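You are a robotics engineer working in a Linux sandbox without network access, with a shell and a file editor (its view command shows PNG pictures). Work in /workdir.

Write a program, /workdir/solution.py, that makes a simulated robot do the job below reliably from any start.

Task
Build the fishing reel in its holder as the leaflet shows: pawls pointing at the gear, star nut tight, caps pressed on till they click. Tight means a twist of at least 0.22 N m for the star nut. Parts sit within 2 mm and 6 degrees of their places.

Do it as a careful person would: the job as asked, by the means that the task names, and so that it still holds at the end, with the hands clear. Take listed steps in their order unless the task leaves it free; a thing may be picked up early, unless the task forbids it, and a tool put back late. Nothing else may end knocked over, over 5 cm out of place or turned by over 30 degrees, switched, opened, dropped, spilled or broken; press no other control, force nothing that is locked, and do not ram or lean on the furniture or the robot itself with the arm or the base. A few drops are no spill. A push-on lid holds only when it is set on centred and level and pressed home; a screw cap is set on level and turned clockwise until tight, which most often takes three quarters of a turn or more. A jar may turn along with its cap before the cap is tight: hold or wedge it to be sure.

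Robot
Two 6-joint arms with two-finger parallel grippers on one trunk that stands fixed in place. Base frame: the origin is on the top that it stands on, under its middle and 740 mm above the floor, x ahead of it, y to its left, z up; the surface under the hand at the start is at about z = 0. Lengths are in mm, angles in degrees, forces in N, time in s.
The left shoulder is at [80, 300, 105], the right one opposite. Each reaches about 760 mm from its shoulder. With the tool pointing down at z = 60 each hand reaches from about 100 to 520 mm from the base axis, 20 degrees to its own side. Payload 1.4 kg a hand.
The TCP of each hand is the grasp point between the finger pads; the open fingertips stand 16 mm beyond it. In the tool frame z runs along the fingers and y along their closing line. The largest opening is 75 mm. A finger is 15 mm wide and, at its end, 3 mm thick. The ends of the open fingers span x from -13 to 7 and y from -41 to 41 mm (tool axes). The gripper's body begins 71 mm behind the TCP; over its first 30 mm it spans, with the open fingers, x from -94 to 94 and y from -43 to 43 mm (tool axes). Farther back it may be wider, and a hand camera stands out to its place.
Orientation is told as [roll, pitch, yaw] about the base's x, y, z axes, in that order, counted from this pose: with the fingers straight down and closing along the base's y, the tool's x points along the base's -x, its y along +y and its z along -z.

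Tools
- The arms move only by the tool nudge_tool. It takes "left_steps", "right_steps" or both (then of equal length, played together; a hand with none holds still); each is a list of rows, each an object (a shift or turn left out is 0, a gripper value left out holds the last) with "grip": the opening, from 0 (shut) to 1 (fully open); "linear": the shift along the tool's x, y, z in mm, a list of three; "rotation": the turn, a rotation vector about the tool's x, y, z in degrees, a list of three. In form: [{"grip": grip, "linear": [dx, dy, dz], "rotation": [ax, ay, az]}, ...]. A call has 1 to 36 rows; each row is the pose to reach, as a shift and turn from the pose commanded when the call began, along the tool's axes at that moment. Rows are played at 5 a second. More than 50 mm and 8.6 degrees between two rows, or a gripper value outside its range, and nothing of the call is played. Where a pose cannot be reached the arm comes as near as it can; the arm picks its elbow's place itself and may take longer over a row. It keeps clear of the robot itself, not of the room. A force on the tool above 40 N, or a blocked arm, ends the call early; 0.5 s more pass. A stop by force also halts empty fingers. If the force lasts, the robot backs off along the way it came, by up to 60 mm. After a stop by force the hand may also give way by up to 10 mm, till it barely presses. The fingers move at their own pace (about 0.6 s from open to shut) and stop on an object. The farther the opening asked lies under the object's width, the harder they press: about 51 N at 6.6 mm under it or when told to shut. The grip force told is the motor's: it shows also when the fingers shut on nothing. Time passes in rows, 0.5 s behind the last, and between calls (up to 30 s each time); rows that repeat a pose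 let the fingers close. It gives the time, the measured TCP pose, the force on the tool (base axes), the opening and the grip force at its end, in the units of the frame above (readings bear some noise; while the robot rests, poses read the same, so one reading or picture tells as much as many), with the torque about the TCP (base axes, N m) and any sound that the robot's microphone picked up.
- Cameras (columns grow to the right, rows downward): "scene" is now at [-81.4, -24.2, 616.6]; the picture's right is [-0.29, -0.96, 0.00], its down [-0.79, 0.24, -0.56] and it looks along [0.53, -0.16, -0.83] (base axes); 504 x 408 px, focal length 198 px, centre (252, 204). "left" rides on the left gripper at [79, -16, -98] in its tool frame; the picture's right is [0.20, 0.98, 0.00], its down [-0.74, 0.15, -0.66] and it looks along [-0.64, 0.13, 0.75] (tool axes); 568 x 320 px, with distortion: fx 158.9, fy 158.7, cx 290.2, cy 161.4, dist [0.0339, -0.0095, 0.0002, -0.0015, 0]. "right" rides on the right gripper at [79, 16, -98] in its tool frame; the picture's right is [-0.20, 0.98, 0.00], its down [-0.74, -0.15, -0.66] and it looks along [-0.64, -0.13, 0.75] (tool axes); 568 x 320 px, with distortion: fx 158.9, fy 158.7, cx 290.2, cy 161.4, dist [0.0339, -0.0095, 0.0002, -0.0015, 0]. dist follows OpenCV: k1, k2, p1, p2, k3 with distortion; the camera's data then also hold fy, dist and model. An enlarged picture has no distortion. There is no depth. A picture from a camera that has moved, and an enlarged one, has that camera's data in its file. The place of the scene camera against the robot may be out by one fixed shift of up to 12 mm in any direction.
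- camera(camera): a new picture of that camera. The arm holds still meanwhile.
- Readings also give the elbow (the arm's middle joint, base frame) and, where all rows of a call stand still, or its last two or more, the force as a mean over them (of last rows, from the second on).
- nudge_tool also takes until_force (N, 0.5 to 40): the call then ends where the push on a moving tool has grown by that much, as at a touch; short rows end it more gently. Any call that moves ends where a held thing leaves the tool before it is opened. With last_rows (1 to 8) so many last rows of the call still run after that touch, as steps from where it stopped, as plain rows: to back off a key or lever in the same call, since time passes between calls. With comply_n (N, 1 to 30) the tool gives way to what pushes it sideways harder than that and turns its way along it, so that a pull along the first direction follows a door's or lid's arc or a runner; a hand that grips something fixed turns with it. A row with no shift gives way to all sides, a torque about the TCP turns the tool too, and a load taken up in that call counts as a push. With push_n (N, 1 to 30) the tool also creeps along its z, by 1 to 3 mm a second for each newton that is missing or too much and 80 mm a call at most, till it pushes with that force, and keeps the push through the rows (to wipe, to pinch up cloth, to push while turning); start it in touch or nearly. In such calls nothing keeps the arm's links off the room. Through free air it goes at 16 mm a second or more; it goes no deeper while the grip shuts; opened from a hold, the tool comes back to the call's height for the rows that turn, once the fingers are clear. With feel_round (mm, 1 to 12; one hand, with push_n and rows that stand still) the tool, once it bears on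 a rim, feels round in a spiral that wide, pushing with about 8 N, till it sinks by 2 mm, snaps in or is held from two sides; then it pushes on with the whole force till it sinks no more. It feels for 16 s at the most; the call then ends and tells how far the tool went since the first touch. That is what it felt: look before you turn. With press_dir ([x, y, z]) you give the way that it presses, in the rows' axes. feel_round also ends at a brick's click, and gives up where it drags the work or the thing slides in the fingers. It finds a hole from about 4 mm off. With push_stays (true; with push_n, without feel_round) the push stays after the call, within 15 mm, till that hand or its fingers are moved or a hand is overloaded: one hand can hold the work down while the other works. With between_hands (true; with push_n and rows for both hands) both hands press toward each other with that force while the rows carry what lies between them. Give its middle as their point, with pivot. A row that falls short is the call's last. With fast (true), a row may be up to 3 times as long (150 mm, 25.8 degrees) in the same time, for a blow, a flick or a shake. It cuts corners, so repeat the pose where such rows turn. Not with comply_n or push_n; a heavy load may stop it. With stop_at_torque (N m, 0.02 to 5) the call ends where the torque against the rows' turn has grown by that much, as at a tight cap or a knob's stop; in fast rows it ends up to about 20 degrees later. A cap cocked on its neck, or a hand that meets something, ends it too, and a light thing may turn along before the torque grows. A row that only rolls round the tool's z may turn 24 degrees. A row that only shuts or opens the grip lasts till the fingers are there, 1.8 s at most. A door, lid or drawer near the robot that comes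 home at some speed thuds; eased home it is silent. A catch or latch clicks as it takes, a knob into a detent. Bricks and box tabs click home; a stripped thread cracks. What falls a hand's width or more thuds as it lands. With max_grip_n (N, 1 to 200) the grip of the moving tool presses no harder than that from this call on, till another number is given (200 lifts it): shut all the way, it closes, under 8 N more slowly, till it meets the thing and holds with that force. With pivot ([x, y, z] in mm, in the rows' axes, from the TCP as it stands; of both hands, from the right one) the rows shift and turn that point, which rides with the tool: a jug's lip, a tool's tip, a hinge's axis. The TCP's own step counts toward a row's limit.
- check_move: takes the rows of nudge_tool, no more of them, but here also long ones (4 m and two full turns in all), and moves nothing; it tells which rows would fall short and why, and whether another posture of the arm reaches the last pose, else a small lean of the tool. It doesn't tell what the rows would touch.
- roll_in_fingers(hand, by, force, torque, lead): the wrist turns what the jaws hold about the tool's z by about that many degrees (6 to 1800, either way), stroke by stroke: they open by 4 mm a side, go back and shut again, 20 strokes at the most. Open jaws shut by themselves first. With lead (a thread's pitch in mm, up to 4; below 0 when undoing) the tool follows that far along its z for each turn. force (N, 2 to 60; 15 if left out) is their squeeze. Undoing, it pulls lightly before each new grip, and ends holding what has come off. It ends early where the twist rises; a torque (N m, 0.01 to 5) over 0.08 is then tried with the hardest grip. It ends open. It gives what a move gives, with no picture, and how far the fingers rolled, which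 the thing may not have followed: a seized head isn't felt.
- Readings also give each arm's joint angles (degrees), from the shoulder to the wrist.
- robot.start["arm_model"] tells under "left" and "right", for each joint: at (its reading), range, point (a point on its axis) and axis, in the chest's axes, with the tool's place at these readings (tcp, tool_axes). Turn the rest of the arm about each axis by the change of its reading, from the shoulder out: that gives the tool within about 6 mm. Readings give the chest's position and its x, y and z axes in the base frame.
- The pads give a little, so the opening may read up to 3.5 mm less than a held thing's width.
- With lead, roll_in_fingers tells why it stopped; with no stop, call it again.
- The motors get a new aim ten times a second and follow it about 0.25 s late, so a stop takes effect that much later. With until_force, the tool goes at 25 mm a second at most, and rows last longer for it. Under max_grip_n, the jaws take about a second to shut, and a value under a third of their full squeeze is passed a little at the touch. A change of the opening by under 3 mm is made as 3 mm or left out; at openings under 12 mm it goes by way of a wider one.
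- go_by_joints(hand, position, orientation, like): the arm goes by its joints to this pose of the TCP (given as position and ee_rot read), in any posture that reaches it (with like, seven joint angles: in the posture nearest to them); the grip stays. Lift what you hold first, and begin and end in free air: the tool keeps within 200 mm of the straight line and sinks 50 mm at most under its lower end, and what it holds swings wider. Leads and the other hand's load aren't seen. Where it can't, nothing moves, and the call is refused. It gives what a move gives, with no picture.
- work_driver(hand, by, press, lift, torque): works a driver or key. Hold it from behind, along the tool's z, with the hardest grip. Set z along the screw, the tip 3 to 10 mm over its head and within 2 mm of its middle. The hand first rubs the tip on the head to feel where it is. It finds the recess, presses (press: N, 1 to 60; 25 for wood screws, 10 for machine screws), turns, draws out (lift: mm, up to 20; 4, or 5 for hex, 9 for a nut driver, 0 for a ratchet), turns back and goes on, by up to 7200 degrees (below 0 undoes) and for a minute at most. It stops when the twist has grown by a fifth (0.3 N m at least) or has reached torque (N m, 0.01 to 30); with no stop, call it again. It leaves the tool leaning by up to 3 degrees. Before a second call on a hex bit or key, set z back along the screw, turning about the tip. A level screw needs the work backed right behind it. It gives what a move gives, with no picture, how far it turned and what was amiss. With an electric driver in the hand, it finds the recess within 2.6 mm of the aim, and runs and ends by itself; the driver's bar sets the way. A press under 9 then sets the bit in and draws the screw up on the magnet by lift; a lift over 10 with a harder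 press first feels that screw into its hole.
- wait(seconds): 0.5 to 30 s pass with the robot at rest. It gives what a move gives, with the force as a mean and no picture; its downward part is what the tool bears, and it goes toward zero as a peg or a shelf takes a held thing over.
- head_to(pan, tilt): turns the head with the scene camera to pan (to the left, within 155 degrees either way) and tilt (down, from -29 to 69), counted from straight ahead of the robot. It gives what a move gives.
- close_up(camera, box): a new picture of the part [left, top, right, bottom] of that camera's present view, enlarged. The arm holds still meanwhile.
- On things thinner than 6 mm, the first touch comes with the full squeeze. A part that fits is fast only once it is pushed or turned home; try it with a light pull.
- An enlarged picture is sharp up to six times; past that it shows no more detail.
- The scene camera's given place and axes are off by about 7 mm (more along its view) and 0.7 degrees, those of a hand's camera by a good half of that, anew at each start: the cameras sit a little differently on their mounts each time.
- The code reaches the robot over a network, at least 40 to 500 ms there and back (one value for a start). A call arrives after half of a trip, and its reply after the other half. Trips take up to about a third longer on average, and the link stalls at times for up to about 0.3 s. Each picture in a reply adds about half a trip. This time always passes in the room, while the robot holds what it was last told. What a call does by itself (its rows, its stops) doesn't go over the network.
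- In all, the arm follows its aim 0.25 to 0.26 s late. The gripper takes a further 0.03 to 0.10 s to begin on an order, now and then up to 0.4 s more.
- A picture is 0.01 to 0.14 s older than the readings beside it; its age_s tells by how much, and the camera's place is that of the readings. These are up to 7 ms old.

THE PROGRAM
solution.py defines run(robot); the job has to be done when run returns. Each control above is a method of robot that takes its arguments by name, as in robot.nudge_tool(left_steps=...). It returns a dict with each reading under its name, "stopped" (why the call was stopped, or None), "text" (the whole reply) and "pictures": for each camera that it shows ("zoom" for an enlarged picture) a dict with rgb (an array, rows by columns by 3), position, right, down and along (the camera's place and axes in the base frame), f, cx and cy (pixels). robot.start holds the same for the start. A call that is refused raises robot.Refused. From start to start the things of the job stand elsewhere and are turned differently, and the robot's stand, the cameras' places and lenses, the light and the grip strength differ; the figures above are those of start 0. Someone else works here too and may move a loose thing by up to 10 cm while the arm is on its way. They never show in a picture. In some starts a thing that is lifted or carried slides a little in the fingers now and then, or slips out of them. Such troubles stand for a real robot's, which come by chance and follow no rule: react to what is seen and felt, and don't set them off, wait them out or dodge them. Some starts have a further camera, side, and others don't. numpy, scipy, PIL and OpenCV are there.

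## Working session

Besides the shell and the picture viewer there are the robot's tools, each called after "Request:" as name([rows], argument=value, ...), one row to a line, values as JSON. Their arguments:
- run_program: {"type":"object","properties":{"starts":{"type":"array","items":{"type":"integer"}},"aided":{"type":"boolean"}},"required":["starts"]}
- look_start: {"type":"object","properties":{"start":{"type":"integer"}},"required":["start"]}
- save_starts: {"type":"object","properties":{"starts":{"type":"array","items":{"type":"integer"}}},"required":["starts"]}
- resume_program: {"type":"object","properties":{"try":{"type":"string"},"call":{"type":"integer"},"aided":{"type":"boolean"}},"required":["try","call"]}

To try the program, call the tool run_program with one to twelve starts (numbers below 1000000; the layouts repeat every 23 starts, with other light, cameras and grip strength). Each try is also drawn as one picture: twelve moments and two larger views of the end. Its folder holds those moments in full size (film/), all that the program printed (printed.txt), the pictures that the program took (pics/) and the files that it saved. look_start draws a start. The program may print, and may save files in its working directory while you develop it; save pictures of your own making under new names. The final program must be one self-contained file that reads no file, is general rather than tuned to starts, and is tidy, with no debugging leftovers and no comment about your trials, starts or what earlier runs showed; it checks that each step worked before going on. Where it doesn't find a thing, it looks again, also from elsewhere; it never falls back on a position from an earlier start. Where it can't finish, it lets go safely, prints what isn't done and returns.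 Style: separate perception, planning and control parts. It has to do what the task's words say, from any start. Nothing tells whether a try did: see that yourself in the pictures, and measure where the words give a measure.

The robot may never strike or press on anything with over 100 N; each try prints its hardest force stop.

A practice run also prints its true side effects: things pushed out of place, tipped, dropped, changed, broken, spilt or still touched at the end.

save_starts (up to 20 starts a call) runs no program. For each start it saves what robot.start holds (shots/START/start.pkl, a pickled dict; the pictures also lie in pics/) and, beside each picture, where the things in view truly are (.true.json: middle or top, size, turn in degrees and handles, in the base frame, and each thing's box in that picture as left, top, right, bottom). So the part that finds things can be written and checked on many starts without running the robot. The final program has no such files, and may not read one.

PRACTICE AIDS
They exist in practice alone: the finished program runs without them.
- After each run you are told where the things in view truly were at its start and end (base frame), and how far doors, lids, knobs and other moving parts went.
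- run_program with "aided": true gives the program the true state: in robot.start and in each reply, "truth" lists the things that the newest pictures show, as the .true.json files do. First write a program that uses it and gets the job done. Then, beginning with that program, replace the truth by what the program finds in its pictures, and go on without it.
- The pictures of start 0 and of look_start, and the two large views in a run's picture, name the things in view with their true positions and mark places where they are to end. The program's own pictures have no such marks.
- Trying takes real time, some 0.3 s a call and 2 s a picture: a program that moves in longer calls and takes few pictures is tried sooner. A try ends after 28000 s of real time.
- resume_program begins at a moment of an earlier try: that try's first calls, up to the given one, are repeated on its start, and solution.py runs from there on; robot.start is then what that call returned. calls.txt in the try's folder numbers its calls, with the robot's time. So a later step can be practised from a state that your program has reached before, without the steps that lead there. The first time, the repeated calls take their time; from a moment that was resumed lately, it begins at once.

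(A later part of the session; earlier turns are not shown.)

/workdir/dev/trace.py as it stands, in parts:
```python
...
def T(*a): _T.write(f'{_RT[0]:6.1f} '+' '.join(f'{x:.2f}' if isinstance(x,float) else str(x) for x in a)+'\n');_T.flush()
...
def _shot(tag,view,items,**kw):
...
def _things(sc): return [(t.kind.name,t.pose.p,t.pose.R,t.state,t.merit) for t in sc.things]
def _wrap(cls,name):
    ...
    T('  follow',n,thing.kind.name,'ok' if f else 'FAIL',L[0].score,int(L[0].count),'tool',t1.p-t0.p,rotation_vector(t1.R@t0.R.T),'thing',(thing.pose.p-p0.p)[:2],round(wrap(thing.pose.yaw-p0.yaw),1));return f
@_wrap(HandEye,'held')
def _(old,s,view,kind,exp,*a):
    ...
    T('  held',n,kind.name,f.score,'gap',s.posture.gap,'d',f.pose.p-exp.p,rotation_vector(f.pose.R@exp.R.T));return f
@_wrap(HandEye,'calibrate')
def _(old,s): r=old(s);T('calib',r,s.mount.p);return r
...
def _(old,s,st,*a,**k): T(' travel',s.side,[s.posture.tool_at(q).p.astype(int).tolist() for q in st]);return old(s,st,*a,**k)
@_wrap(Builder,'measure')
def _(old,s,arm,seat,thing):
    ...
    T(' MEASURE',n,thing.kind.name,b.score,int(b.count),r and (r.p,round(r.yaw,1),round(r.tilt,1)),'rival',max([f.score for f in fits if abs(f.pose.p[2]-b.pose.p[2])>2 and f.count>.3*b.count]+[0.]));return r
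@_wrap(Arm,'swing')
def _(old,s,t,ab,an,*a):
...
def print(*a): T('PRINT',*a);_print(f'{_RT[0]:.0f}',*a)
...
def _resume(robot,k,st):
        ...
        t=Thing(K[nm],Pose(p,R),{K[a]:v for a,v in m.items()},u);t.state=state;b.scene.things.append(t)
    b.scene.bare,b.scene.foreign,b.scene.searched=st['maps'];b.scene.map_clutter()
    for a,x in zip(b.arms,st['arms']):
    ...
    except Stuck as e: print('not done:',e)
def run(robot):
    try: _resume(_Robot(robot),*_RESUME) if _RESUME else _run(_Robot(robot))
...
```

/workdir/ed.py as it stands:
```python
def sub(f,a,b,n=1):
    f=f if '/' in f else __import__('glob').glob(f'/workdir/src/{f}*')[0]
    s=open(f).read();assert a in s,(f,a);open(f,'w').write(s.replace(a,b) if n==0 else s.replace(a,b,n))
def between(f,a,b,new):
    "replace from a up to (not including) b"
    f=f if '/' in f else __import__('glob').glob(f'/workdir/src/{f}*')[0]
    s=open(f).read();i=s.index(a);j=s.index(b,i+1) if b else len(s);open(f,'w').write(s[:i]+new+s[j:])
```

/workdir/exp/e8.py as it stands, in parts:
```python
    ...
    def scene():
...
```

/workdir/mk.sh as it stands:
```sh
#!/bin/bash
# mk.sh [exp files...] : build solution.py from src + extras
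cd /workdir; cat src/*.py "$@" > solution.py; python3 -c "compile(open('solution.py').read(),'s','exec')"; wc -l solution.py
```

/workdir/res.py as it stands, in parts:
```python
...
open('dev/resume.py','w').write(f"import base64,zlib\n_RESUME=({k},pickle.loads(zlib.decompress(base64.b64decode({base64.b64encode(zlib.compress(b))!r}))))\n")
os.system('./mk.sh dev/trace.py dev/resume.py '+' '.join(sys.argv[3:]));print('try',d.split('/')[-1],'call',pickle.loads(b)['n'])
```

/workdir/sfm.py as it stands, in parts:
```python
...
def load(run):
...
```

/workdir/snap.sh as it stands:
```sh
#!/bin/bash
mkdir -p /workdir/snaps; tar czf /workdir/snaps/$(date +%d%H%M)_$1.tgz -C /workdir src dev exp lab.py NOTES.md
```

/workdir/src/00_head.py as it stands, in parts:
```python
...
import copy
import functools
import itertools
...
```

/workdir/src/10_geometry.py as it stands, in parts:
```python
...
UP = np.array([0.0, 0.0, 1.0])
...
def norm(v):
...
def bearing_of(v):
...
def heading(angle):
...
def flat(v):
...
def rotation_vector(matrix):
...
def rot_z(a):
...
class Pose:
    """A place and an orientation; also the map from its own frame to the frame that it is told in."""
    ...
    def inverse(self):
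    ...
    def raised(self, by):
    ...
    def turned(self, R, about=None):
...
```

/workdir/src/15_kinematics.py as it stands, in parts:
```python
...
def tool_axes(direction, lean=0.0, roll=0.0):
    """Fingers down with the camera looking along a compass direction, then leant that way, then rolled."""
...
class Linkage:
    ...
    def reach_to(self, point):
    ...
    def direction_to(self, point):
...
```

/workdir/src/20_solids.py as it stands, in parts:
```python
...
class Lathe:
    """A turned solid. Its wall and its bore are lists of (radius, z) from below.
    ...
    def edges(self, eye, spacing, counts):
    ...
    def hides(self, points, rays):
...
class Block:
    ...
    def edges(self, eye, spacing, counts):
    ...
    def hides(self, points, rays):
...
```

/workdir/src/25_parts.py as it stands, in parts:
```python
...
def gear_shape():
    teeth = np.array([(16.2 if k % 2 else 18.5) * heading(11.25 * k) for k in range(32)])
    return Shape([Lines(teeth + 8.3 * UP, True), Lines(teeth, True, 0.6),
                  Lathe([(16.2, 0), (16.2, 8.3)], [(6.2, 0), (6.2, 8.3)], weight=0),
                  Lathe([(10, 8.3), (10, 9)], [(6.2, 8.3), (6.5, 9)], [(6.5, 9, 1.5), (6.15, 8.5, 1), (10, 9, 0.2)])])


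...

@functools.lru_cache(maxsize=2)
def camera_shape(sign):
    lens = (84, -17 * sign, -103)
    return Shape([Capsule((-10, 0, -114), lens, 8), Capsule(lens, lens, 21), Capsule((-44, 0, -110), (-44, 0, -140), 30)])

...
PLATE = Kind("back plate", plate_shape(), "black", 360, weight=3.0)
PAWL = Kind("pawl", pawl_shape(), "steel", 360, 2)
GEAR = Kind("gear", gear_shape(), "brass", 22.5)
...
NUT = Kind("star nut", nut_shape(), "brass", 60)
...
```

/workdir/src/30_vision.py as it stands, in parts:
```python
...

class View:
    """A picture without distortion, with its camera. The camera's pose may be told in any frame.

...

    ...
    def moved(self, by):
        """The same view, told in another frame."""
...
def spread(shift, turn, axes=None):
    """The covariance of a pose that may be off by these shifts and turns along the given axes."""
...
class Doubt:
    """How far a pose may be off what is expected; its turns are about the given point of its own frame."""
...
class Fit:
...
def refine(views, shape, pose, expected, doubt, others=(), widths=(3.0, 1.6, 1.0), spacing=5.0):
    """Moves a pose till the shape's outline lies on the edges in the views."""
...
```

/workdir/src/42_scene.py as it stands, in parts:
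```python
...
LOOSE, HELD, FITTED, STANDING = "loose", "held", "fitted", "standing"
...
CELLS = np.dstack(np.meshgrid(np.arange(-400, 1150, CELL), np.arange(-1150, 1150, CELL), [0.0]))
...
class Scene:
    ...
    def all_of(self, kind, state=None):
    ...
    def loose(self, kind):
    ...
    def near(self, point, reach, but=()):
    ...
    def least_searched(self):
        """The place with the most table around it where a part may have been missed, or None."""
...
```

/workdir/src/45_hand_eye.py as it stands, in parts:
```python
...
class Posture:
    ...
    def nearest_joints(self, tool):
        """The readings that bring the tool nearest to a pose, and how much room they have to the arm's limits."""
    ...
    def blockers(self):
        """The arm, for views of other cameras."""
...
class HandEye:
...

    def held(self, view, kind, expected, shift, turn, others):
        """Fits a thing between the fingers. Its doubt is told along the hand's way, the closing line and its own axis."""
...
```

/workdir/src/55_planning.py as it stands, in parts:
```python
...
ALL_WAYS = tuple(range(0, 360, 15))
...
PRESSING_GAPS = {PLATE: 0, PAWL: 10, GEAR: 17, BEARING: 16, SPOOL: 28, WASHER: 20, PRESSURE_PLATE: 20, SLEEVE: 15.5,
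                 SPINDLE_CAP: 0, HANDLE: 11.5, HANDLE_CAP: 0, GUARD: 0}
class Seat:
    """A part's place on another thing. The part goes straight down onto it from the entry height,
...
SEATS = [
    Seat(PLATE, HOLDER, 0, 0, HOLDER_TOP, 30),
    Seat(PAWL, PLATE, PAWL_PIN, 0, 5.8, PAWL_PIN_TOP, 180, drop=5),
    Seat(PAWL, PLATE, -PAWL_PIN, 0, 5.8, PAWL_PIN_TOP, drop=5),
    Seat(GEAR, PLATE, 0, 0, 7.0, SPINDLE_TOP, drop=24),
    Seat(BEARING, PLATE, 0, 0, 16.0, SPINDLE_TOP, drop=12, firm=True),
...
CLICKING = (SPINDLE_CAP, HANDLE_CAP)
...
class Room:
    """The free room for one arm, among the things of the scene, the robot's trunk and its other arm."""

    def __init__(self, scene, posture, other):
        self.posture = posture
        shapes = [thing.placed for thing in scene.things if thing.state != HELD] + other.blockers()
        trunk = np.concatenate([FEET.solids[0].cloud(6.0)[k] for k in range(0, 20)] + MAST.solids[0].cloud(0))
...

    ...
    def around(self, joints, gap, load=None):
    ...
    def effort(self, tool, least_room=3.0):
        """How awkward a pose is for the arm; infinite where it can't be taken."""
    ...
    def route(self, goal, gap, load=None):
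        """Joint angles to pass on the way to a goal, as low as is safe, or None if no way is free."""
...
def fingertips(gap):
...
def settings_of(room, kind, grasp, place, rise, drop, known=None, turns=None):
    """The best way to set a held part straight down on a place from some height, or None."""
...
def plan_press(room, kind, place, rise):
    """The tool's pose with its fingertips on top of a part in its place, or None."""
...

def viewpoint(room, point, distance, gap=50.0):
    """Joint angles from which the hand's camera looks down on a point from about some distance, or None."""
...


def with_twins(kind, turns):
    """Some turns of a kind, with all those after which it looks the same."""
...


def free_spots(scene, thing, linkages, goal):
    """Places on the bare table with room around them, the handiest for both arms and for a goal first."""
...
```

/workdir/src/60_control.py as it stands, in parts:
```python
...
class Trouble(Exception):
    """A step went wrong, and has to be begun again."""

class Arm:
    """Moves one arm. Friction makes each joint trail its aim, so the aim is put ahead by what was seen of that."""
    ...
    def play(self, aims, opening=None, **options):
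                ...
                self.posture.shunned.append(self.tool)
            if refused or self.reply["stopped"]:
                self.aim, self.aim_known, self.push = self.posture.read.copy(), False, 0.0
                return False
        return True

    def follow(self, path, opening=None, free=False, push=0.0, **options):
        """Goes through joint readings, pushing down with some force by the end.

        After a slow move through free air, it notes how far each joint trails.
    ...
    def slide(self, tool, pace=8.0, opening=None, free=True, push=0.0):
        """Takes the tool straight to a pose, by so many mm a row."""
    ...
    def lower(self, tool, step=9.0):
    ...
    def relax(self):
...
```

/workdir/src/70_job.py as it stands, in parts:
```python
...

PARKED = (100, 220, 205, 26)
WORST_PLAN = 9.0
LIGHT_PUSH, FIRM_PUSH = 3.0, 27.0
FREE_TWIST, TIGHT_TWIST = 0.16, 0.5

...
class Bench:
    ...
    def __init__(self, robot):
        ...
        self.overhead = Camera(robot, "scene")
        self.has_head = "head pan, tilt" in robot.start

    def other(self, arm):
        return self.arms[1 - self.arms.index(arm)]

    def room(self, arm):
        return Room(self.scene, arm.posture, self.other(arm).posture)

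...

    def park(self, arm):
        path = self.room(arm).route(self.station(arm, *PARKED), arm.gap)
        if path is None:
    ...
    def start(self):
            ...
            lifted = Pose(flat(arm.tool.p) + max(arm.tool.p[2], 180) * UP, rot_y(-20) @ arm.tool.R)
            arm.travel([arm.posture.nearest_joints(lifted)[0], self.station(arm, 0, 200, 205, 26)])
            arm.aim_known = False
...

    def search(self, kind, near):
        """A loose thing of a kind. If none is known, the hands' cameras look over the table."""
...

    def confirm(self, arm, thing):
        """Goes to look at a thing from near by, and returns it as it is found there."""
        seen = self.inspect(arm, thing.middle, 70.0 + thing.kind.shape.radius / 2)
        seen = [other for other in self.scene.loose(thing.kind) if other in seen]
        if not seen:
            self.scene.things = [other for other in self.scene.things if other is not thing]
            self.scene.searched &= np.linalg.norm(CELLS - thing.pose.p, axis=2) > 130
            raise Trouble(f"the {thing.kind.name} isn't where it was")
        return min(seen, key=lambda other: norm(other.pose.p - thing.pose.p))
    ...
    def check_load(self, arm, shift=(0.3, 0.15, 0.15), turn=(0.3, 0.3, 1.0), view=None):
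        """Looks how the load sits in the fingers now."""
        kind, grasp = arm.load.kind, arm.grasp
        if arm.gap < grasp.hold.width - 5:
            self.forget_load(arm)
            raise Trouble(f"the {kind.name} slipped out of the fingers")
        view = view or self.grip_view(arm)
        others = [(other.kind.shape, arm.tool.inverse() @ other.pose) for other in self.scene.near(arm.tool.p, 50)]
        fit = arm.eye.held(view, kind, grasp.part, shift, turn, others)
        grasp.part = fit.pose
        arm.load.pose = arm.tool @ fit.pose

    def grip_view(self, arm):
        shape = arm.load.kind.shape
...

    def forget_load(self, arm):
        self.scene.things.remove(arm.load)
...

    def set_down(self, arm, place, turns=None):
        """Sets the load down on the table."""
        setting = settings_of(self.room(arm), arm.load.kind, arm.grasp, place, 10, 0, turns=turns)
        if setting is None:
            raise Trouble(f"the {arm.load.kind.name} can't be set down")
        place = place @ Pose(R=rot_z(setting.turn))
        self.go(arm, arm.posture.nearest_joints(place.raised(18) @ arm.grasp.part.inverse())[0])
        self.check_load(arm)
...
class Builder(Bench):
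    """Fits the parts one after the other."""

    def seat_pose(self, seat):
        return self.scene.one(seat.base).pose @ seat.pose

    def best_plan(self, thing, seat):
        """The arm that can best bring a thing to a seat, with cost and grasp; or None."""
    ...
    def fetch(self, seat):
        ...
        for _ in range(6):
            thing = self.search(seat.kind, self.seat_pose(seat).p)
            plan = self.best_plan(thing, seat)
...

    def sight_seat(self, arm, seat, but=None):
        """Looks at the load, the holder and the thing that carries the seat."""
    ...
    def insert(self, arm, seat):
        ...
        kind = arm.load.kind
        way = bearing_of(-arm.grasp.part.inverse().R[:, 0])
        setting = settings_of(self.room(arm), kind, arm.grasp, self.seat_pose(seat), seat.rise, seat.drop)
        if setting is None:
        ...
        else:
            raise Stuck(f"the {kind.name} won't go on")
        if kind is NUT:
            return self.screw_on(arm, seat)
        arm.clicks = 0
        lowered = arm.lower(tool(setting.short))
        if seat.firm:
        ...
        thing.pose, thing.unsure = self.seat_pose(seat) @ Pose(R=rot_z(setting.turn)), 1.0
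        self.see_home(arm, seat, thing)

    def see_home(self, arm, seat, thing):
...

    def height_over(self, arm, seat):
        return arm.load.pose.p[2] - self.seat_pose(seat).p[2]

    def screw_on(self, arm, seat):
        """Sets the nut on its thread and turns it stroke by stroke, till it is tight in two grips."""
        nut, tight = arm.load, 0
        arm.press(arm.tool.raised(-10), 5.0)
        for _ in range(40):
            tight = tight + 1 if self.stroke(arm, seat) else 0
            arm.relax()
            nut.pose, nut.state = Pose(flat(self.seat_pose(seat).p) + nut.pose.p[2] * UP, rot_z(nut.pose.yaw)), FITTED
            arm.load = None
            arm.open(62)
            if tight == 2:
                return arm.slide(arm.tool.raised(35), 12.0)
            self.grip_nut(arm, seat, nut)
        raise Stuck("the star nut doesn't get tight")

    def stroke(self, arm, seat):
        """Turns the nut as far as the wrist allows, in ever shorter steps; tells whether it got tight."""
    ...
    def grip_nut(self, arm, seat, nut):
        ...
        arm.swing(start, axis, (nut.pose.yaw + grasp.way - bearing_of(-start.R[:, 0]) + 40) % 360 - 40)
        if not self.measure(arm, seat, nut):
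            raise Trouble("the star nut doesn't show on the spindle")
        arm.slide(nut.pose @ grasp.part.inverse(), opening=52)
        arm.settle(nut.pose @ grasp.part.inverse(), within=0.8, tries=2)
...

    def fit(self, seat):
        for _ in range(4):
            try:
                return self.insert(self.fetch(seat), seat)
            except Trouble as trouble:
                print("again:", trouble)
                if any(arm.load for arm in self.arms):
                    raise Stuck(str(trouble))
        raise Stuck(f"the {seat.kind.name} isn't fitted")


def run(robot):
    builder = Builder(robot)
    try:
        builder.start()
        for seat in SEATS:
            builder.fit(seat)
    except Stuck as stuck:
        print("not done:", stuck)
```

```bash
cd /workdir && ./snap.sh ctx7a >/dev/null; cat > /tmp/e1.py <<'EOF'
import sys; sys.path.insert(0,'/workdir')
from ed import *
sub('25','(16.2 if k % 2 else 18.5)','(16.6 if k % 2 else 18.95)')
sub('25','Lathe([(16.2, 0), (16.2, 8.3)], [(6.2, 0), (6.2, 8.3)], weight=0)','Lathe([(16.6, 0), (16.6, 8.3)], [(6.2, 0), (6.2, 8.3)], weight=0)')
sub('55','Seat(GEAR, PLATE, 0, 0, 7.0,','Seat(GEAR, PLATE, 0, 0, 7.3,')
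sub('55','''    def __init__(self, scene, posture, other):
        self.posture = posture
        shapes = [thing.placed for thing in scene.things if thing.state != HELD] + other.blockers()''','''    def __init__(self, scene, posture, other, but=()):
        self.posture = posture
        shapes = [thing.placed for thing in scene.things if thing.state != HELD and thing not in but] + other.blockers()''')
between('55','def viewpoint(','def with_twins','''def viewpoint(room, point, distance, hidden=lambda eye: 0.0, gap=50.0):
    """Joint angles from which the hand's camera looks down on a point from about some distance, or None.

    A function tells which share of what is to be seen is hidden from a camera's place.
    """
    linkage = room.posture.linkage
    options = []
    for turn, lean, (back, height) in itertools.product((0, -25, 25, -50, 50, -80, 80), (5, 20, 35, 50),
                                                        ((35, 75), (55, 110), (85, 145), (130, 150), (190, 170), (260, 200))):
        direction = linkage.direction_to(point) + turn
        tool = Pose(point - back * heading(direction) + height * UP, tool_axes(direction, lean))
        cost = room.effort(tool) + lean / 25 + abs(math.hypot(back, height) - distance) / 30
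        options.append((cost + (8 * hidden(tool(lens_of(linkage.sign))) if cost < math.inf else 0), tool))
    for cost, tool in sorted(options, key=lambda option: option[0]):
        joints = room.posture.nearest_joints(tool)[0]
        if cost < math.inf and room.around(joints, gap) > 22:
            return joints
    return None


''')
sub('25','''@functools.lru_cache(maxsize=2)
def camera_shape(sign):
    lens = (84, -17 * sign, -103)
''','''def lens_of(sign):
    return 84, -17 * sign, -103


@functools.lru_cache(maxsize=2)
def camera_shape(sign):
    lens = lens_of(sign)
''')
sub('30','class View:','''def hidden_share(shape, pose, eye, others):
    """The share of a thing's edges that other things hide from an eye."""
    points = pose(shape.edges(pose.inverse()(eye), 6.0)[0])
    hidden = np.zeros(len(points), bool)
    for other, place in others:
        hidden |= other.hides(place.inverse()(points), place.inverse()(eye))
    return float(hidden.mean())


class View:''')
# arm: notice a lost load
sub('60','''                self.aim, self.aim_known, self.push = self.posture.read.copy(), False, 0.0
                return False
        return True
''','''                self.aim, self.aim_known, self.push = self.posture.read.copy(), False, 0.0
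            if self.load and (self.gap < self.grasp.hold.width - 6 or "left the tool" in self.reply["text"]):
                raise Slip(f"the {self.load.kind.name} slipped out of the fingers")
            if not self.aim_known and (refused or self.reply["stopped"]):
                return False
        return True
''')
sub('60','''            if refused or self.reply["stopped"]:
                self.aim, self.aim_known''','''            stopped = refused or self.reply["stopped"]
            if stopped:
                self.aim, self.aim_known''')
sub('60','if not self.aim_known and (refused or self.reply["stopped"]):','if stopped:')
sub('60','class Arm:','''class Slip(Trouble):
    """The load has left the fingers."""


class Arm:''')
# bench
sub('70','''    def room(self, arm):
        return Room(self.scene, arm.posture, self.other(arm).posture)''','''    def room(self, arm, but=()):
        return Room(self.scene, arm.posture, self.other(arm).posture, but)''')
between('70','    def search(','    def confirm(','''    def search(self, kind):
        """A loose thing of a kind. If none is known, it is looked for where it was last, then all over the table."""
        for _ in self.looks(kind):
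            if self.scene.loose(kind):
                return self.scene.loose(kind)[0]
        raise Stuck(f"no {kind.name} is to be seen")

    def looks(self, kind):
        """Takes one look after the other, and pauses after each."""
        yield
        if kind in self.last_places:
            yield self.glance(self.last_places.pop(kind))
        for _ in range(2):
            self.scene.searched[:] = False
            for station in (PARKED, ASIDE):
                for arm in self.arms:
                    self.park(arm, station)
                yield self.survey()
            while (point := self.scene.least_searched()) is not None:
                self.scene.searched |= np.linalg.norm(CELLS - point, axis=2) < 130
                yield self.glance(point)

    def glance(self, point):
        for arm in sorted(self.arms, key=lambda arm: abs(arm.linkage.reach_to(point) - 350)):
            with contextlib.suppress(Trouble):
                return self.inspect(arm, point, 170.0)

''')
sub('70','''    def park(self, arm):
        path = self.room(arm).route(self.station(arm, *PARKED), arm.gap)''','''    def park(self, arm, station=PARKED):
        path = self.room(arm).route(self.station(arm, *station), arm.gap)''')
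sub('70','PARKED = (100, 220, 205, 26)','PARKED, ASIDE = (100, 220, 205, 26), (0, 200, 205, 26)')
sub('70','self.station(arm, 0, 200, 205, 26)','self.station(arm, *ASIDE)')
sub('70','''        self.has_head = "head pan, tilt" in robot.start
''','''        self.has_head = "head pan, tilt" in robot.start
        self.last_places = {}
''')
sub('70','''        seen = [other for other in self.scene.loose(thing.kind) if other in seen]
        if not seen:
            self.scene.things = [other for other in self.scene.things if other is not thing]
            self.scene.searched &= np.linalg.norm(CELLS - thing.pose.p, axis=2) > 130
''','''        seen = [other for other in self.scene.loose(thing.kind) if other in seen and other.merit > 0.38]
        if not seen:
            self.forget(thing)
''')
between('70','        kind, grasp = arm.load.kind, arm.grasp\n        if arm.gap <','    def grip_view','''        kind, grasp = arm.load.kind, arm.grasp
        view = view or self.grip_view(arm)
        others = [(other.kind.shape, arm.tool.inverse() @ other.pose) for other in self.scene.near(arm.tool.p, 50)]
        fit, slid = (arm.eye.held(view, kind, grasp.part, *doubt, others) for doubt in ((shift, turn), SLIDING))
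        grasp.part = slid.pose if slid.score > max(fit.score + 0.08, 0.3) else fit.pose
        arm.load.pose = arm.tool @ grasp.part

''')
sub('70','FREE_TWIST, TIGHT_TWIST','SLIDING = (3.0, 0.3, 3.0), (0.7, 6.0, 4.0)\nFREE_TWIST, TIGHT_TWIST')
between('70','    def forget_load','    def set_down','''    def forget(self, thing):
        """Gives up the idea of where a thing is; it will be looked for around there first."""
        self.scene.things = [other for other in self.scene.things if other is not thing]
        self.last_places[thing.kind] = flat(thing.pose.p)

    def put_aside(self, arm):
        """Sets the load down on some free place."""
        for spot in free_spots(self.scene, arm.load, [arm.linkage], arm.load.pose.p):
            if settings_of(self.room(arm), arm.load.kind, arm.grasp, Pose(spot), 10, 0, turns=ALL_WAYS):
                return self.set_down(arm, Pose(spot), ALL_WAYS)
        raise Stuck(f"there is no free place for the {arm.load.kind.name}")

''')
sub('70','''    """Fits the parts one after the other."""
''','''    """Fits the parts one after the other."""

    def __init__(self, robot):
        super().__init__(robot)
        self.fitted = {}
''')
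sub('70','self.search(seat.kind, self.seat_pose(seat).p)','self.search(seat.kind)')
sub('70','''        way = bearing_of(-arm.grasp.part.inverse().R[:, 0])
''','')
sub('70','''        if setting is None:
            raise Stuck(f"the {kind.name} can't be brought to its place")
''','''        if setting is None:
            self.put_aside(arm)
            raise Trouble(f"the {kind.name} has to be taken anew")
''')
sub('70','''            raise Stuck(f"the {kind.name} won't go on")
        if kind is NUT:
            return self.screw_on(arm, seat)
        arm.clicks = 0
''','''            raise Trouble(f"the {kind.name} won't go on")
        self.fitted[seat], arm.clicks = arm.load, 0
        if kind is NUT:
            return arm.press(arm.tool.raised(-10), 5.0)
''')
between('70','        self.see_home(arm, seat, thing)\n','    def height_over','''
    def see_home(self, arm, seat):
        """Looks whether a part sits on its seat, and presses it down while it doesn't."""
        thing = self.fitted[seat]
        for presses in range(3):
            off = self.measure(arm, seat)
            silent = seat.kind in CLICKING and not arm.clicks
            if off.p[2] < (1.3 if seat.firm else 2.5) and not silent or presses == 2:
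                thing.pose = Pose(self.seat_pose(seat).p, thing.pose.R)
                return
            self.press_home(arm, seat, thing)

    def press_home(self, arm, seat, thing):
        """Presses on a part from above with the fingertips."""
        place = Pose(self.seat_pose(seat).p, thing.pose.R)
        clear = max(seat.rise - seat.kind.shape.height, seat.drop, thing.pose.p[2] - place.p[2]) + 8
        tool = plan_press(self.room(arm, [thing]), seat.kind, place, clear)
        if tool is None:
            raise Stuck(f"the {seat.kind.name} can't be pressed home")
        self.go(arm, arm.posture.nearest_joints(tool.raised(clear))[0], PRESSING_GAPS[seat.kind])
        self.sight_seat(arm, seat)
        arm.settle(tool.raised(clear - 4), within=0.8)
        arm.lower(tool)
        arm.press(tool, FIRM_PUSH if seat.firm else FIRM_PUSH / 2, 8.0)
        arm.relax()
        arm.slide(tool.raised(clear), 12.0)

    def measure(self, arm, seat):
        """Looks how a part sits, from elsewhere if need be; returns its pose in its seat's frame."""
        thing = self.fitted[seat]
        place = Pose(self.seat_pose(seat).p, thing.pose.R)
        others = [other.placed for other in self.scene.things if other.state == FITTED and other is not thing]

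        def hidden(eye):
            return hidden_share(thing.kind.shape, place, eye, others)

        for distance in (None, 70.0, 120.0):
            joints = distance and viewpoint(self.room(arm), thing.middle, distance, hidden)
            if joints is not None:
                self.go(arm, joints, 50.0)
            if distance or hidden(arm.tool(arm.eye.mount.p)) < 0.5:
                self.sight_seat(arm, seat)
                fit = arm.eye.seated(thing.kind, Pose(self.seat_pose(seat).p, place.R), seat.rise + 2, others)
                if fit.score > 0.3:
                    thing.pose = Pose(flat(self.seat_pose(seat).p) + fit.pose.p[2] * UP, rot_z(fit.pose.yaw))
                    return self.seat_pose(seat).inverse() @ fit.pose
        self.forget(self.fitted.pop(seat))
        raise Trouble(f"the {seat.kind.name} isn't on its seat")

''')
sub('70','def sight_seat(self, arm, seat, but=None):','def sight_seat(self, arm, seat):')
sub('45','    def held(self','''    def seated(self, kind, place, rise, others):
        """Fits a thing that sits on a pin, at its place or somewhere above it."""
        shape, heights = kind.shape, np.arange(-2, rise + 1, 2.0)
        view = self.view([place.p + z * UP for z in (0, shape.height + rise)], 4.5 if shape.radius < 30 else 2.0)
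        if view is None:
            return Fit(place, 0.0, 0.0)
        view = view.moved(self.posture.tool).around(np.concatenate([place.raised(z)(shape.corners) for z in (-2, rise)]), 5, 5.0)
        doubt = Doubt(spread((0.6, 0.6, 2), (1, 1, 8)))
        turns = {NUT: (0, -15, 15, 30), PAWL: (0, -20, 20)}.get(kind, (0,))
        poses = [place.raised(z).turned(rot_z(turn)) for z in heights for turn in turns]
        fits = [refine([view], shape, pose, pose, doubt, others, (4.0, 2.0, 1.2), 4.0) for pose in poses]
        return max(fits, key=lambda fit: fit.score * math.sqrt(fit.count))

    def held(self''')
between('70','    def screw_on','    def stroke','''    def screw_on(self, arm, seat):
        """Turns the nut stroke by stroke, till it is tight in two grips."""
        nut, tight = self.fitted[seat], 0
        for _ in range(40):
            if not arm.load:
                self.grip_nut(arm, seat, nut)
            tight = tight + 1 if self.stroke(arm, seat) else 0
            arm.relax()
            nut.pose, nut.state = Pose(flat(self.seat_pose(seat).p) + nut.pose.p[2] * UP, rot_z(nut.pose.yaw)), FITTED
            arm.load = None
            arm.open(62)
            if tight == 2:
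                return arm.slide(arm.tool.raised(35), 12.0)
        raise Stuck("the star nut doesn't get tight")

''')
sub('70','''        if not self.measure(arm, seat, nut):
            raise Trouble("the star nut doesn't show on the spindle")
''','''        self.measure(arm, seat)
''')
between('70','    def fit(self, seat):','def run(','''    def fit(self, seat):
        """Fits one part, and begins again where a step goes wrong."""
        arm = self.arms[0]
        for _ in range(10):
            try:
                if seat not in self.fitted:
                    arm = next((arm for arm in self.arms if arm.load), None) or self.fetch(seat)
                    self.insert(arm, seat)
                return self.screw_on(arm, seat) if seat.kind is NUT else self.see_home(arm, seat)
            except Trouble as trouble:
                print("once more:", trouble)
                for arm in [arm for arm in self.arms if arm.load]:
                    self.recover(arm, seat, isinstance(trouble, Slip))
        raise Stuck(f"the {seat.kind.name} isn't fitted")

    def recover(self, arm, seat, slipped):
        """Draws a hand up after a trouble. A part that slipped out right over its seat may be on it."""
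        thing, place = arm.load, self.seat_pose(seat)
        over_seat = norm(flat(thing.pose.p - place.p)) < 6
        if slipped or seat in self.fitted:
            arm.load = None
            if over_seat:
                self.fitted[seat], thing.state, thing.pose = thing, FITTED, Pose(place.p, rot_z(thing.pose.yaw))
            else:
                self.forget(thing)
            arm.open(arm.grasp.hold.width + 7)
        arm.slide(arm.tool.raised(max(place.p[2] + seat.rise + 12 - thing.pose.p[2], 12) if over_seat else 12), free=False)


''')
sub('00','import functools','import contextlib\nimport functools')
between('dev/trace.py',"@_wrap(Builder,'measure')","@_wrap(Arm,'swing')",'''@_wrap(HandEye,'seated')
def _(old,s,kind,place,rise,others):
    V=[];ov=s.view;s.view=lambda *a:(V.append(ov(*a)),V[-1])[1];L=[];g=globals();lo=g['refine'];g['refine']=lambda *a,**k:(L.append(lo(*a,**k)),L[-1])[1]
    try: b=old(s,kind,place,rise,others)
    finally: del s.view;g['refine']=lo
    t=s.posture.tool;n=V[0] and _shot('measure',V[0],[(kind,t.inverse()@b.pose)],gap=s.posture.gap,tool=(t.p,t.R),things=_things(_B[0].scene));r=place.inverse()@b.pose
    T(' MEASURE',n,kind.name,b.score,int(b.count),r.p,round(r.yaw,1),round(r.tilt,1),'rival',max([f.score for f in L if abs(f.pose.p[2]-b.pose.p[2])>2 and f.count>.3*b.count]+[0.]));return b
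@_wrap(Builder,'press_home')
def _(old,s,*a): T('PRESS');return old(s,*a)
''')
between('dev/trace.py',"@_wrap(HandEye,'held')","@_wrap(HandEye,'calibrate')",'''_H=[None]
@_wrap(HandEye,'held')
def _(old,s,view,kind,exp,shift,*a):
    f=old(s,view,kind,exp,shift,*a)
    if shift is not SLIDING[0]: _H[0]=f;return f
    g=_H[0];w=f.score>max(g.score+.08,.3);b=f if w else g;n=_shot('held',view,[(kind,b.pose)],gap=s.posture.gap)
    T('  held',n,kind.name,b.score,'gap',s.posture.gap,'d',b.pose.p-exp.p,rotation_vector(b.pose.R@exp.R.T),'SLID from' if w else 'wide',(g if w else f).score);return f
''')
sub('dev/trace.py',"    b.scene.bare,b.scene.foreign","    b.fitted={seat:min(b.scene.all_of(seat.kind,FITTED),key=lambda t:norm(t.pose.p-b.seat_pose(seat).p)) for seat in SEATS[:k]}\n    b.scene.bare,b.scene.foreign")
EOF
python3 /tmp/e1.py && cat src/00_head.py && ./mk.sh dev/trace.py && python3 -c "import solution" && sed -n '/^class Shape/,$p' src/20_solids.py
```

```text
"""Builds the fishing reel in its holder, in the order that the leaflet shows.

Parts of this file: geometry, the shapes of the things, perception, planning, control, and the job.
Lengths are in mm and angles in degrees.
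"""
import copy
import contextlib
import functools
import itertools
import math

import cv2
import numpy as np
from scipy import ndimage
from scipy.spatial import cKDTree

2661 solution.py
class Shape:
    """Solids in one frame. The origin is under the thing, on its main axis, and z points up.

    The marks of a nearly round shape are those of its solids that tell how it is turned.
    """

    def __init__(self, solids, marks=None):
        self.solids, self.marks = list(solids), marks
        self.pieces = [piece for solid in self.solids for piece in solid.pieces()]
        corners = np.concatenate(self.pieces) if self.pieces else self.edges(UP, 5)[0]
        self.corners = corners
        self.radius = float(np.hypot(corners[:, 0], corners[:, 1]).max())
        self.height = float(corners[:, 2].max())

    def cloud(self):
        spacing = np.clip(self.radius / 20, 2.0, 12.0)
        return np.concatenate([points for solid in self.solids for points in solid.cloud(spacing)])

    def distances(self, points):
        """How far points are from the shape, at the least."""
        return np.min([solid.distances(points) for solid in self.solids], 0)

    def edges(self, eye, spacing, counts=Counts()):
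        """Points on the edges, the edges' directions there, and how much each point counts."""
        found = [edge for solid in self.solids if solid.weight for edge in solid.edges(eye, spacing, counts)]
        return (np.concatenate([e[0] for e in found]), np.concatenate([e[1] for e in found]),
                np.concatenate([np.full(len(e[0]), e[2]) for e in found]))

    def hides(self, points, eye):
        rays = unit(eye - points)
        hidden = np.zeros(len(points), bool)
        for solid in self.solids:
            hidden |= solid.hides(points, rays)
        return hidden
```

Request:
run_program(starts=[24,28,3,8], aided=true)

```text
start 24: the program ran to its end; ended at 1096 s after 837 calls; force stops 0; side effects: none; picture: runs/025_start24/film.png
truly, at the start (base frame, mm): reel back plate middle [142.0, -58.0, 49.0], turned -1.0 degrees; check pawl middle [152.0, 119.0, 5.0], turned 76.0 degrees; check pawl middle [417.0, -47.0, 5.0], turned 173.0 degrees; ratchet gear middle [297.0, 140.0, 5.0], turned 104.0 degrees; ball bearing middle [359.0, 70.0, 4.0], turned 59.0 degrees; line spool middle [160.0, -623.0, 29.0], turned -78.0 degrees; ball bearing middle [393.0, -137.0, 4.0], turned -74.0 degrees; cork washer middle [449.0, -244.0, 17.0], turned -52.0 degrees; pressure plate middle [453.0, -369.0, 4.0], turned 41.0 degrees; spacer sleeve middle [366.0, -270.0, 6.0], turned 124.0 degrees; reel handle middle [422.0, -609.0, 13.0], turned 94.0 degrees; reel handle middle [354.0, -446.0, 13.0], turned 14.0 degrees; line guard middle [432.0, 88.0, 21.0], turned -158.0 degrees; spindle cap middle [373.0, -528.0, 7.0], turned 153.0 degrees; handle cap middle [348.0, 0.0, 7.0], turned -53.0 degrees; washer rest middle [449.0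, -244.0, 8.0], turned -52.0 degrees
truly, at the end (base frame, mm): reel back plate middle [290.0, -180.0, 67.0], turned -90.0 degrees; check pawl middle [286.0, -148.0, 29.0], turned -84.0 degrees; ball bearing middle [286.0, -180.0, 68.0], turned 44.0 degrees; line spool middle [286.0, -181.0, 65.0], turned 107.0 degrees; cork washer middle [286.0, -180.0, 74.0], turned -27.0 degrees; pressure plate middle [286.0, -180.0, 79.0], turned 87.0 degrees; spacer sleeve middle [286.0, -180.0, 89.0], turned -141.0 degrees; reel handle middle [354.0, -446.0, 13.0], turned 14.0 degrees; line guard middle [432.0, 88.0, 21.0], turned -158.0 degrees; star nut middle [286.0, -180.0, 101.0], turned -25.0 degrees; spindle cap middle [373.0, -528.0, 7.0], turned 153.0 degrees; handle cap middle [348.0, 0.0, 7.0], turned -53.0 degrees; handle cap middle [308.0, 52.0, 7.0], turned -42.0 degrees; leaflet middle [620.0, -237.0, 133.0], turned -92.0 degrees
1078 once more: the star nut slipped out of the fingers
1096 ", line 2001, in swing
    return self.follow([self.posture.nearest_joints(tool.turned(rot_z(a), about))[0] for a in angles], push=push)
           ~~~~~~~~~~~^^^^^^^^^^^^^^^^^^^^^^^^^^^^^^^^^^^^^^^^^^^^^^^^^^^^^^^^^^^^^^^^^^^^^^^^^^^^^^^^^^^^^^^^^^^
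  File "solution.py", line 1949, in follow
    done = self.play(self.in_steps(aims + aims[-1:]), opening, **options)
  File "solution.py", line 1923, in play
    self.note(self.robot.nudge_tool(**{self.side + "_steps": rows}, **options))
              ~~~~~~~~~~~~~~~~~~~~~^^^^^^^^^^^^^^^^^^^^^^^^^^^^^^^^^^^^^^^^^^^
  File "solution.py", line 2636, in g
    s.n+=1;r=f(**kw)
             ~^^^^^^
           ~~~~~~~~~~~~^^
Refused: row 8 steps farther than a row can; nothing moved

start 28: the program ran to its end; ended at 584 s after 461 calls; force stops 0; side effects: none; picture: runs/025_start28/film.png
truly, at the start (base frame, mm): reel back plate middle [184.0, -128.0, 49.0], turned 112.0 degrees; check pawl middle [149.0, 18.0, 5.0], turned -58.0 degrees; check pawl middle [102.0, -35.0, 5.0], turned 116.0 degrees; ratchet gear middle [225.0, 61.0, 5.0], turned 73.0 degrees; ball bearing middle [393.0, -77.0, 4.0], turned 85.0 degrees; line spool middle [509.0, -408.0, 29.0], turned -160.0 degrees; ball bearing middle [296.0, 107.0, 4.0], turned 98.0 degrees; cork washer middle [593.0, -258.0, 17.0], turned -43.0 degrees; pressure plate middle [647.0, -598.0, 4.0], turned 75.0 degrees; spacer sleeve middle [624.0, -210.0, 6.0], turned -47.0 degrees; reel handle middle [506.0, -570.0, 13.0], turned -18.0 degrees; reel handle middle [363.0, -469.0, 13.0], turned -25.0 degrees; line guard middle [50.0, 52.0, 21.0], turned -46.0 degrees; star nut middle [636.0, -343.0, 6.0], turned -173.0 degrees; handle cap middle [357.0, -43.0, 7.0], turned 5.0 degrees; handle cap middle [448.0, -46.0, 7.0], turned -42.0 degrees
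truly, at the end (base frame, mm): reel back plate middle [402.0, -206.0, 67.0], turned -45.0 degrees; ball bearing middle [400.0, -209.0, 68.0], turned -20.0 degrees; line spool middle [400.0, -209.0, 65.0], turned 155.0 degrees; ball bearing middle [400.0, -209.0, 38.0], turned 54.0 degrees; cork washer middle [400.0, -209.0, 74.0], turned -30.0 degrees; pressure plate middle [647.0, -598.0, 4.0], turned 75.0 degrees; spacer sleeve middle [624.0, -210.0, 6.0], turned -47.0 degrees; reel handle middle [506.0, -570.0, 13.0], turned -18.0 degrees; line guard middle [50.0, 52.0, 21.0], turned -46.0 degrees; star nut middle [636.0, -343.0, 6.0], turned -173.0 degrees; handle cap middle [357.0, -43.0, 7.0], turned 5.0 degrees; handle cap middle [448.0, -46.0, 7.0], turned -42.0 degrees; washer rest middle [593.0, -258.0, 8.0], turned -43.0 degrees; sea line box middle [354.0, 354.0, 55.0], turned -37.0 degrees
584 not done: the pressure plate can't be taken

start 3: the program ran to its end; ended at 1253 s after 810 calls; force stops 0; side effects: none; picture: runs/025_start3/film.png
truly, at the start (base frame, mm): reel back plate middle [176.0, 53.0, 49.0], turned -92.0 degrees; ratchet gear middle [328.0, 98.0, 5.0], turned -95.0 degrees; ball bearing middle [356.0, 169.0, 4.0], turned -161.0 degrees; line spool middle [439.0, -222.0, 29.0], turned -80.0 degrees; ball bearing middle [374.0, 302.0, 4.0], turned -15.0 degrees; cork washer middle [382.0, -405.0, 17.0], turned -121.0 degrees; pressure plate middle [478.0, -509.0, 4.0], turned -122.0 degrees; spacer sleeve middle [275.0, -358.0, 6.0], turned -170.0 degrees; reel handle middle [454.0, -384.0, 13.0], turned -107.0 degrees; line guard middle [467.0, 76.0, 21.0], turned 85.0 degrees; spindle cap middle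 [288.0, -510.0, 7.0], turned -159.0 degrees; handle cap middle [416.0, 67.0, 7.0], turned -66.0 degrees; handle cap middle [490.0, 25.0, 7.0], turned -158.0 degrees; washer rest middle [382.0, -405.0, 8.0], turned -121.0 degrees; leaflet middle [621.0, -146.0, 133.0], turned -89.0 degrees; sea line box middle [650.0, 250.0, 55.0], turned -82.0 degrees
truly, at the end (base frame, mm): reel back plate middle [289.0, -181.0, 67.0], turned -89.0 degrees; ratchet gear middle [286.0, -181.0, 30.0], turned -111.0 degrees; ball bearing middle [285.0, -181.0, 68.0], turned 167.0 degrees; line spool middle [285.0, -181.0, 65.0], turned -64.0 degrees; ball bearing middle [286.0, -181.0, 38.0], turned -72.0 degrees; cork washer middle [285.0, -181.0, 74.0], turned -86.0 degrees; pressure plate middle [285.0, -181.0, 79.0], turned -72.0 degrees; spacer sleeve middle [286.0, -181.0, 89.0], turned -113.0 degrees; reel handle middle [182.0, -266.0, 13.0], turned 77.0 degrees; line guard middle [467.0, 76.0, 21.0], turned 85.0 degrees; star nut middle [285.0, -181.0, 101.0], turned -85.0 degrees; handle cap middle [416.0, 67.0, 7.0], turned -66.0 degrees; handle cap middle [490.0, 25.0, 7.0], turned -158.0 degrees; washer rest middle [382.0, -405.0, 8.0], turned -121.0 degrees; leaflet middle [621.0, -146.0, 133.0], turned -89.0 degrees
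1194 once more: the star nut slipped out of the fingers
1231 once more: the star nut slipped out of the fingers
1252 ", line 2001, in swing
    return self.follow([self.posture.nearest_joints(tool.turned(rot_z(a), about))[0] for a in angles], push=push)
           ~~~~~~~~~~~^^^^^^^^^^^^^^^^^^^^^^^^^^^^^^^^^^^^^^^^^^^^^^^^^^^^^^^^^^^^^^^^^^^^^^^^^^^^^^^^^^^^^^^^^^^
  File "solution.py", line 1949, in follow
    done = self.play(self.in_steps(aims + aims[-1:]), opening, **options)
  File "solution.py", line 1923, in play
    self.note(self.robot.nudge_tool(**{self.side + "_steps": rows}, **options))
              ~~~~~~~~~~~~~~~~~~~~~^^^^^^^^^^^^^^^^^^^^^^^^^^^^^^^^^^^^^^^^^^^
  File "solution.py", line 2636, in g
    s.n+=1;r=f(**kw)
             ~^^^^^^
           ~~~~~~~~~~~~^^
Refused: row 8 steps farther than a row can; nothing moved

start 8: the program ran to its end; ended at 2254 s after 1577 calls; force stops 0; side effects: none; picture: runs/025_start8/film.png
truly, at the start (base frame, mm): reel back plate middle [257.0, 28.0, 49.0], turned 178.0 degrees; check pawl middle [116.0, 60.0, 5.0], turned 99.0 degrees; check pawl middle [185.0, 201.0, 5.0], turned 166.0 degrees; ratchet gear middle [306.0, 154.0, 5.0], turned -98.0 degrees; ball bearing middle [149.0, -47.0, 4.0], turned -86.0 degrees; line spool middle [106.0, -468.0, 29.0], turned 114.0 degrees; ball bearing middle [485.0, 77.0, 4.0], turned 136.0 degrees; cork washer middle [404.0, -372.0, 17.0], turned -118.0 degrees; pressure plate middle [339.0, -528.0, 4.0], turned 166.0 degrees; spacer sleeve middle [395.0, -202.0, 6.0], turned 173.0 degrees; reel handle middle [226.0, -292.0, 13.0], turned 165.0 degrees; reel handle middle [333.0, -659.0, 13.0], turned 142.0 degrees; line guard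 middle [311.0, 232.0, 21.0], turned 122.0 degrees; spindle cap middle [288.0, -477.0, 7.0], turned 113.0 degrees; handle cap middle [368.0, -66.0, 7.0], turned 7.0 degrees; handle cap middle [446.0, -217.0, 7.0], turned -17.0 degrees
truly, at the end (base frame, mm): reel back plate middle [289.0, -179.0, 67.0], turned -91.0 degrees; check pawl middle [286.0, -148.0, 29.0], turned -92.0 degrees; ratchet gear middle [285.0, -179.0, 29.0], turned -141.0 degrees; line spool middle [285.0, -179.0, 64.0], turned -84.0 degrees; ball bearing middle [286.0, -179.0, 38.0], turned 113.0 degrees; pressure plate middle [285.0, -179.0, 79.0], turned -119.0 degrees; reel handle middle [250.0, -157.0, 72.0], turned -3.0 degrees; reel handle middle [290.0, -220.0, 72.0], turned 119.0 degrees; line guard middle [311.0, 232.0, 21.0], turned 122.0 degrees; star nut middle [285.0, -179.0, 100.0], turned -27.0 degrees; spindle cap middle [285.0, -179.0, 115.0], turned -173.0 degrees; handle cap middle [446.0, -217.0, 7.0], turned -17.0 degrees; washer rest middle [404.0, -372.0, 8.0], turned -118.0 degrees
1483 once more: the handle isn't on its seat
1708 once more: the handle isn't where it was
2253 not done: no handle is to be seen
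```

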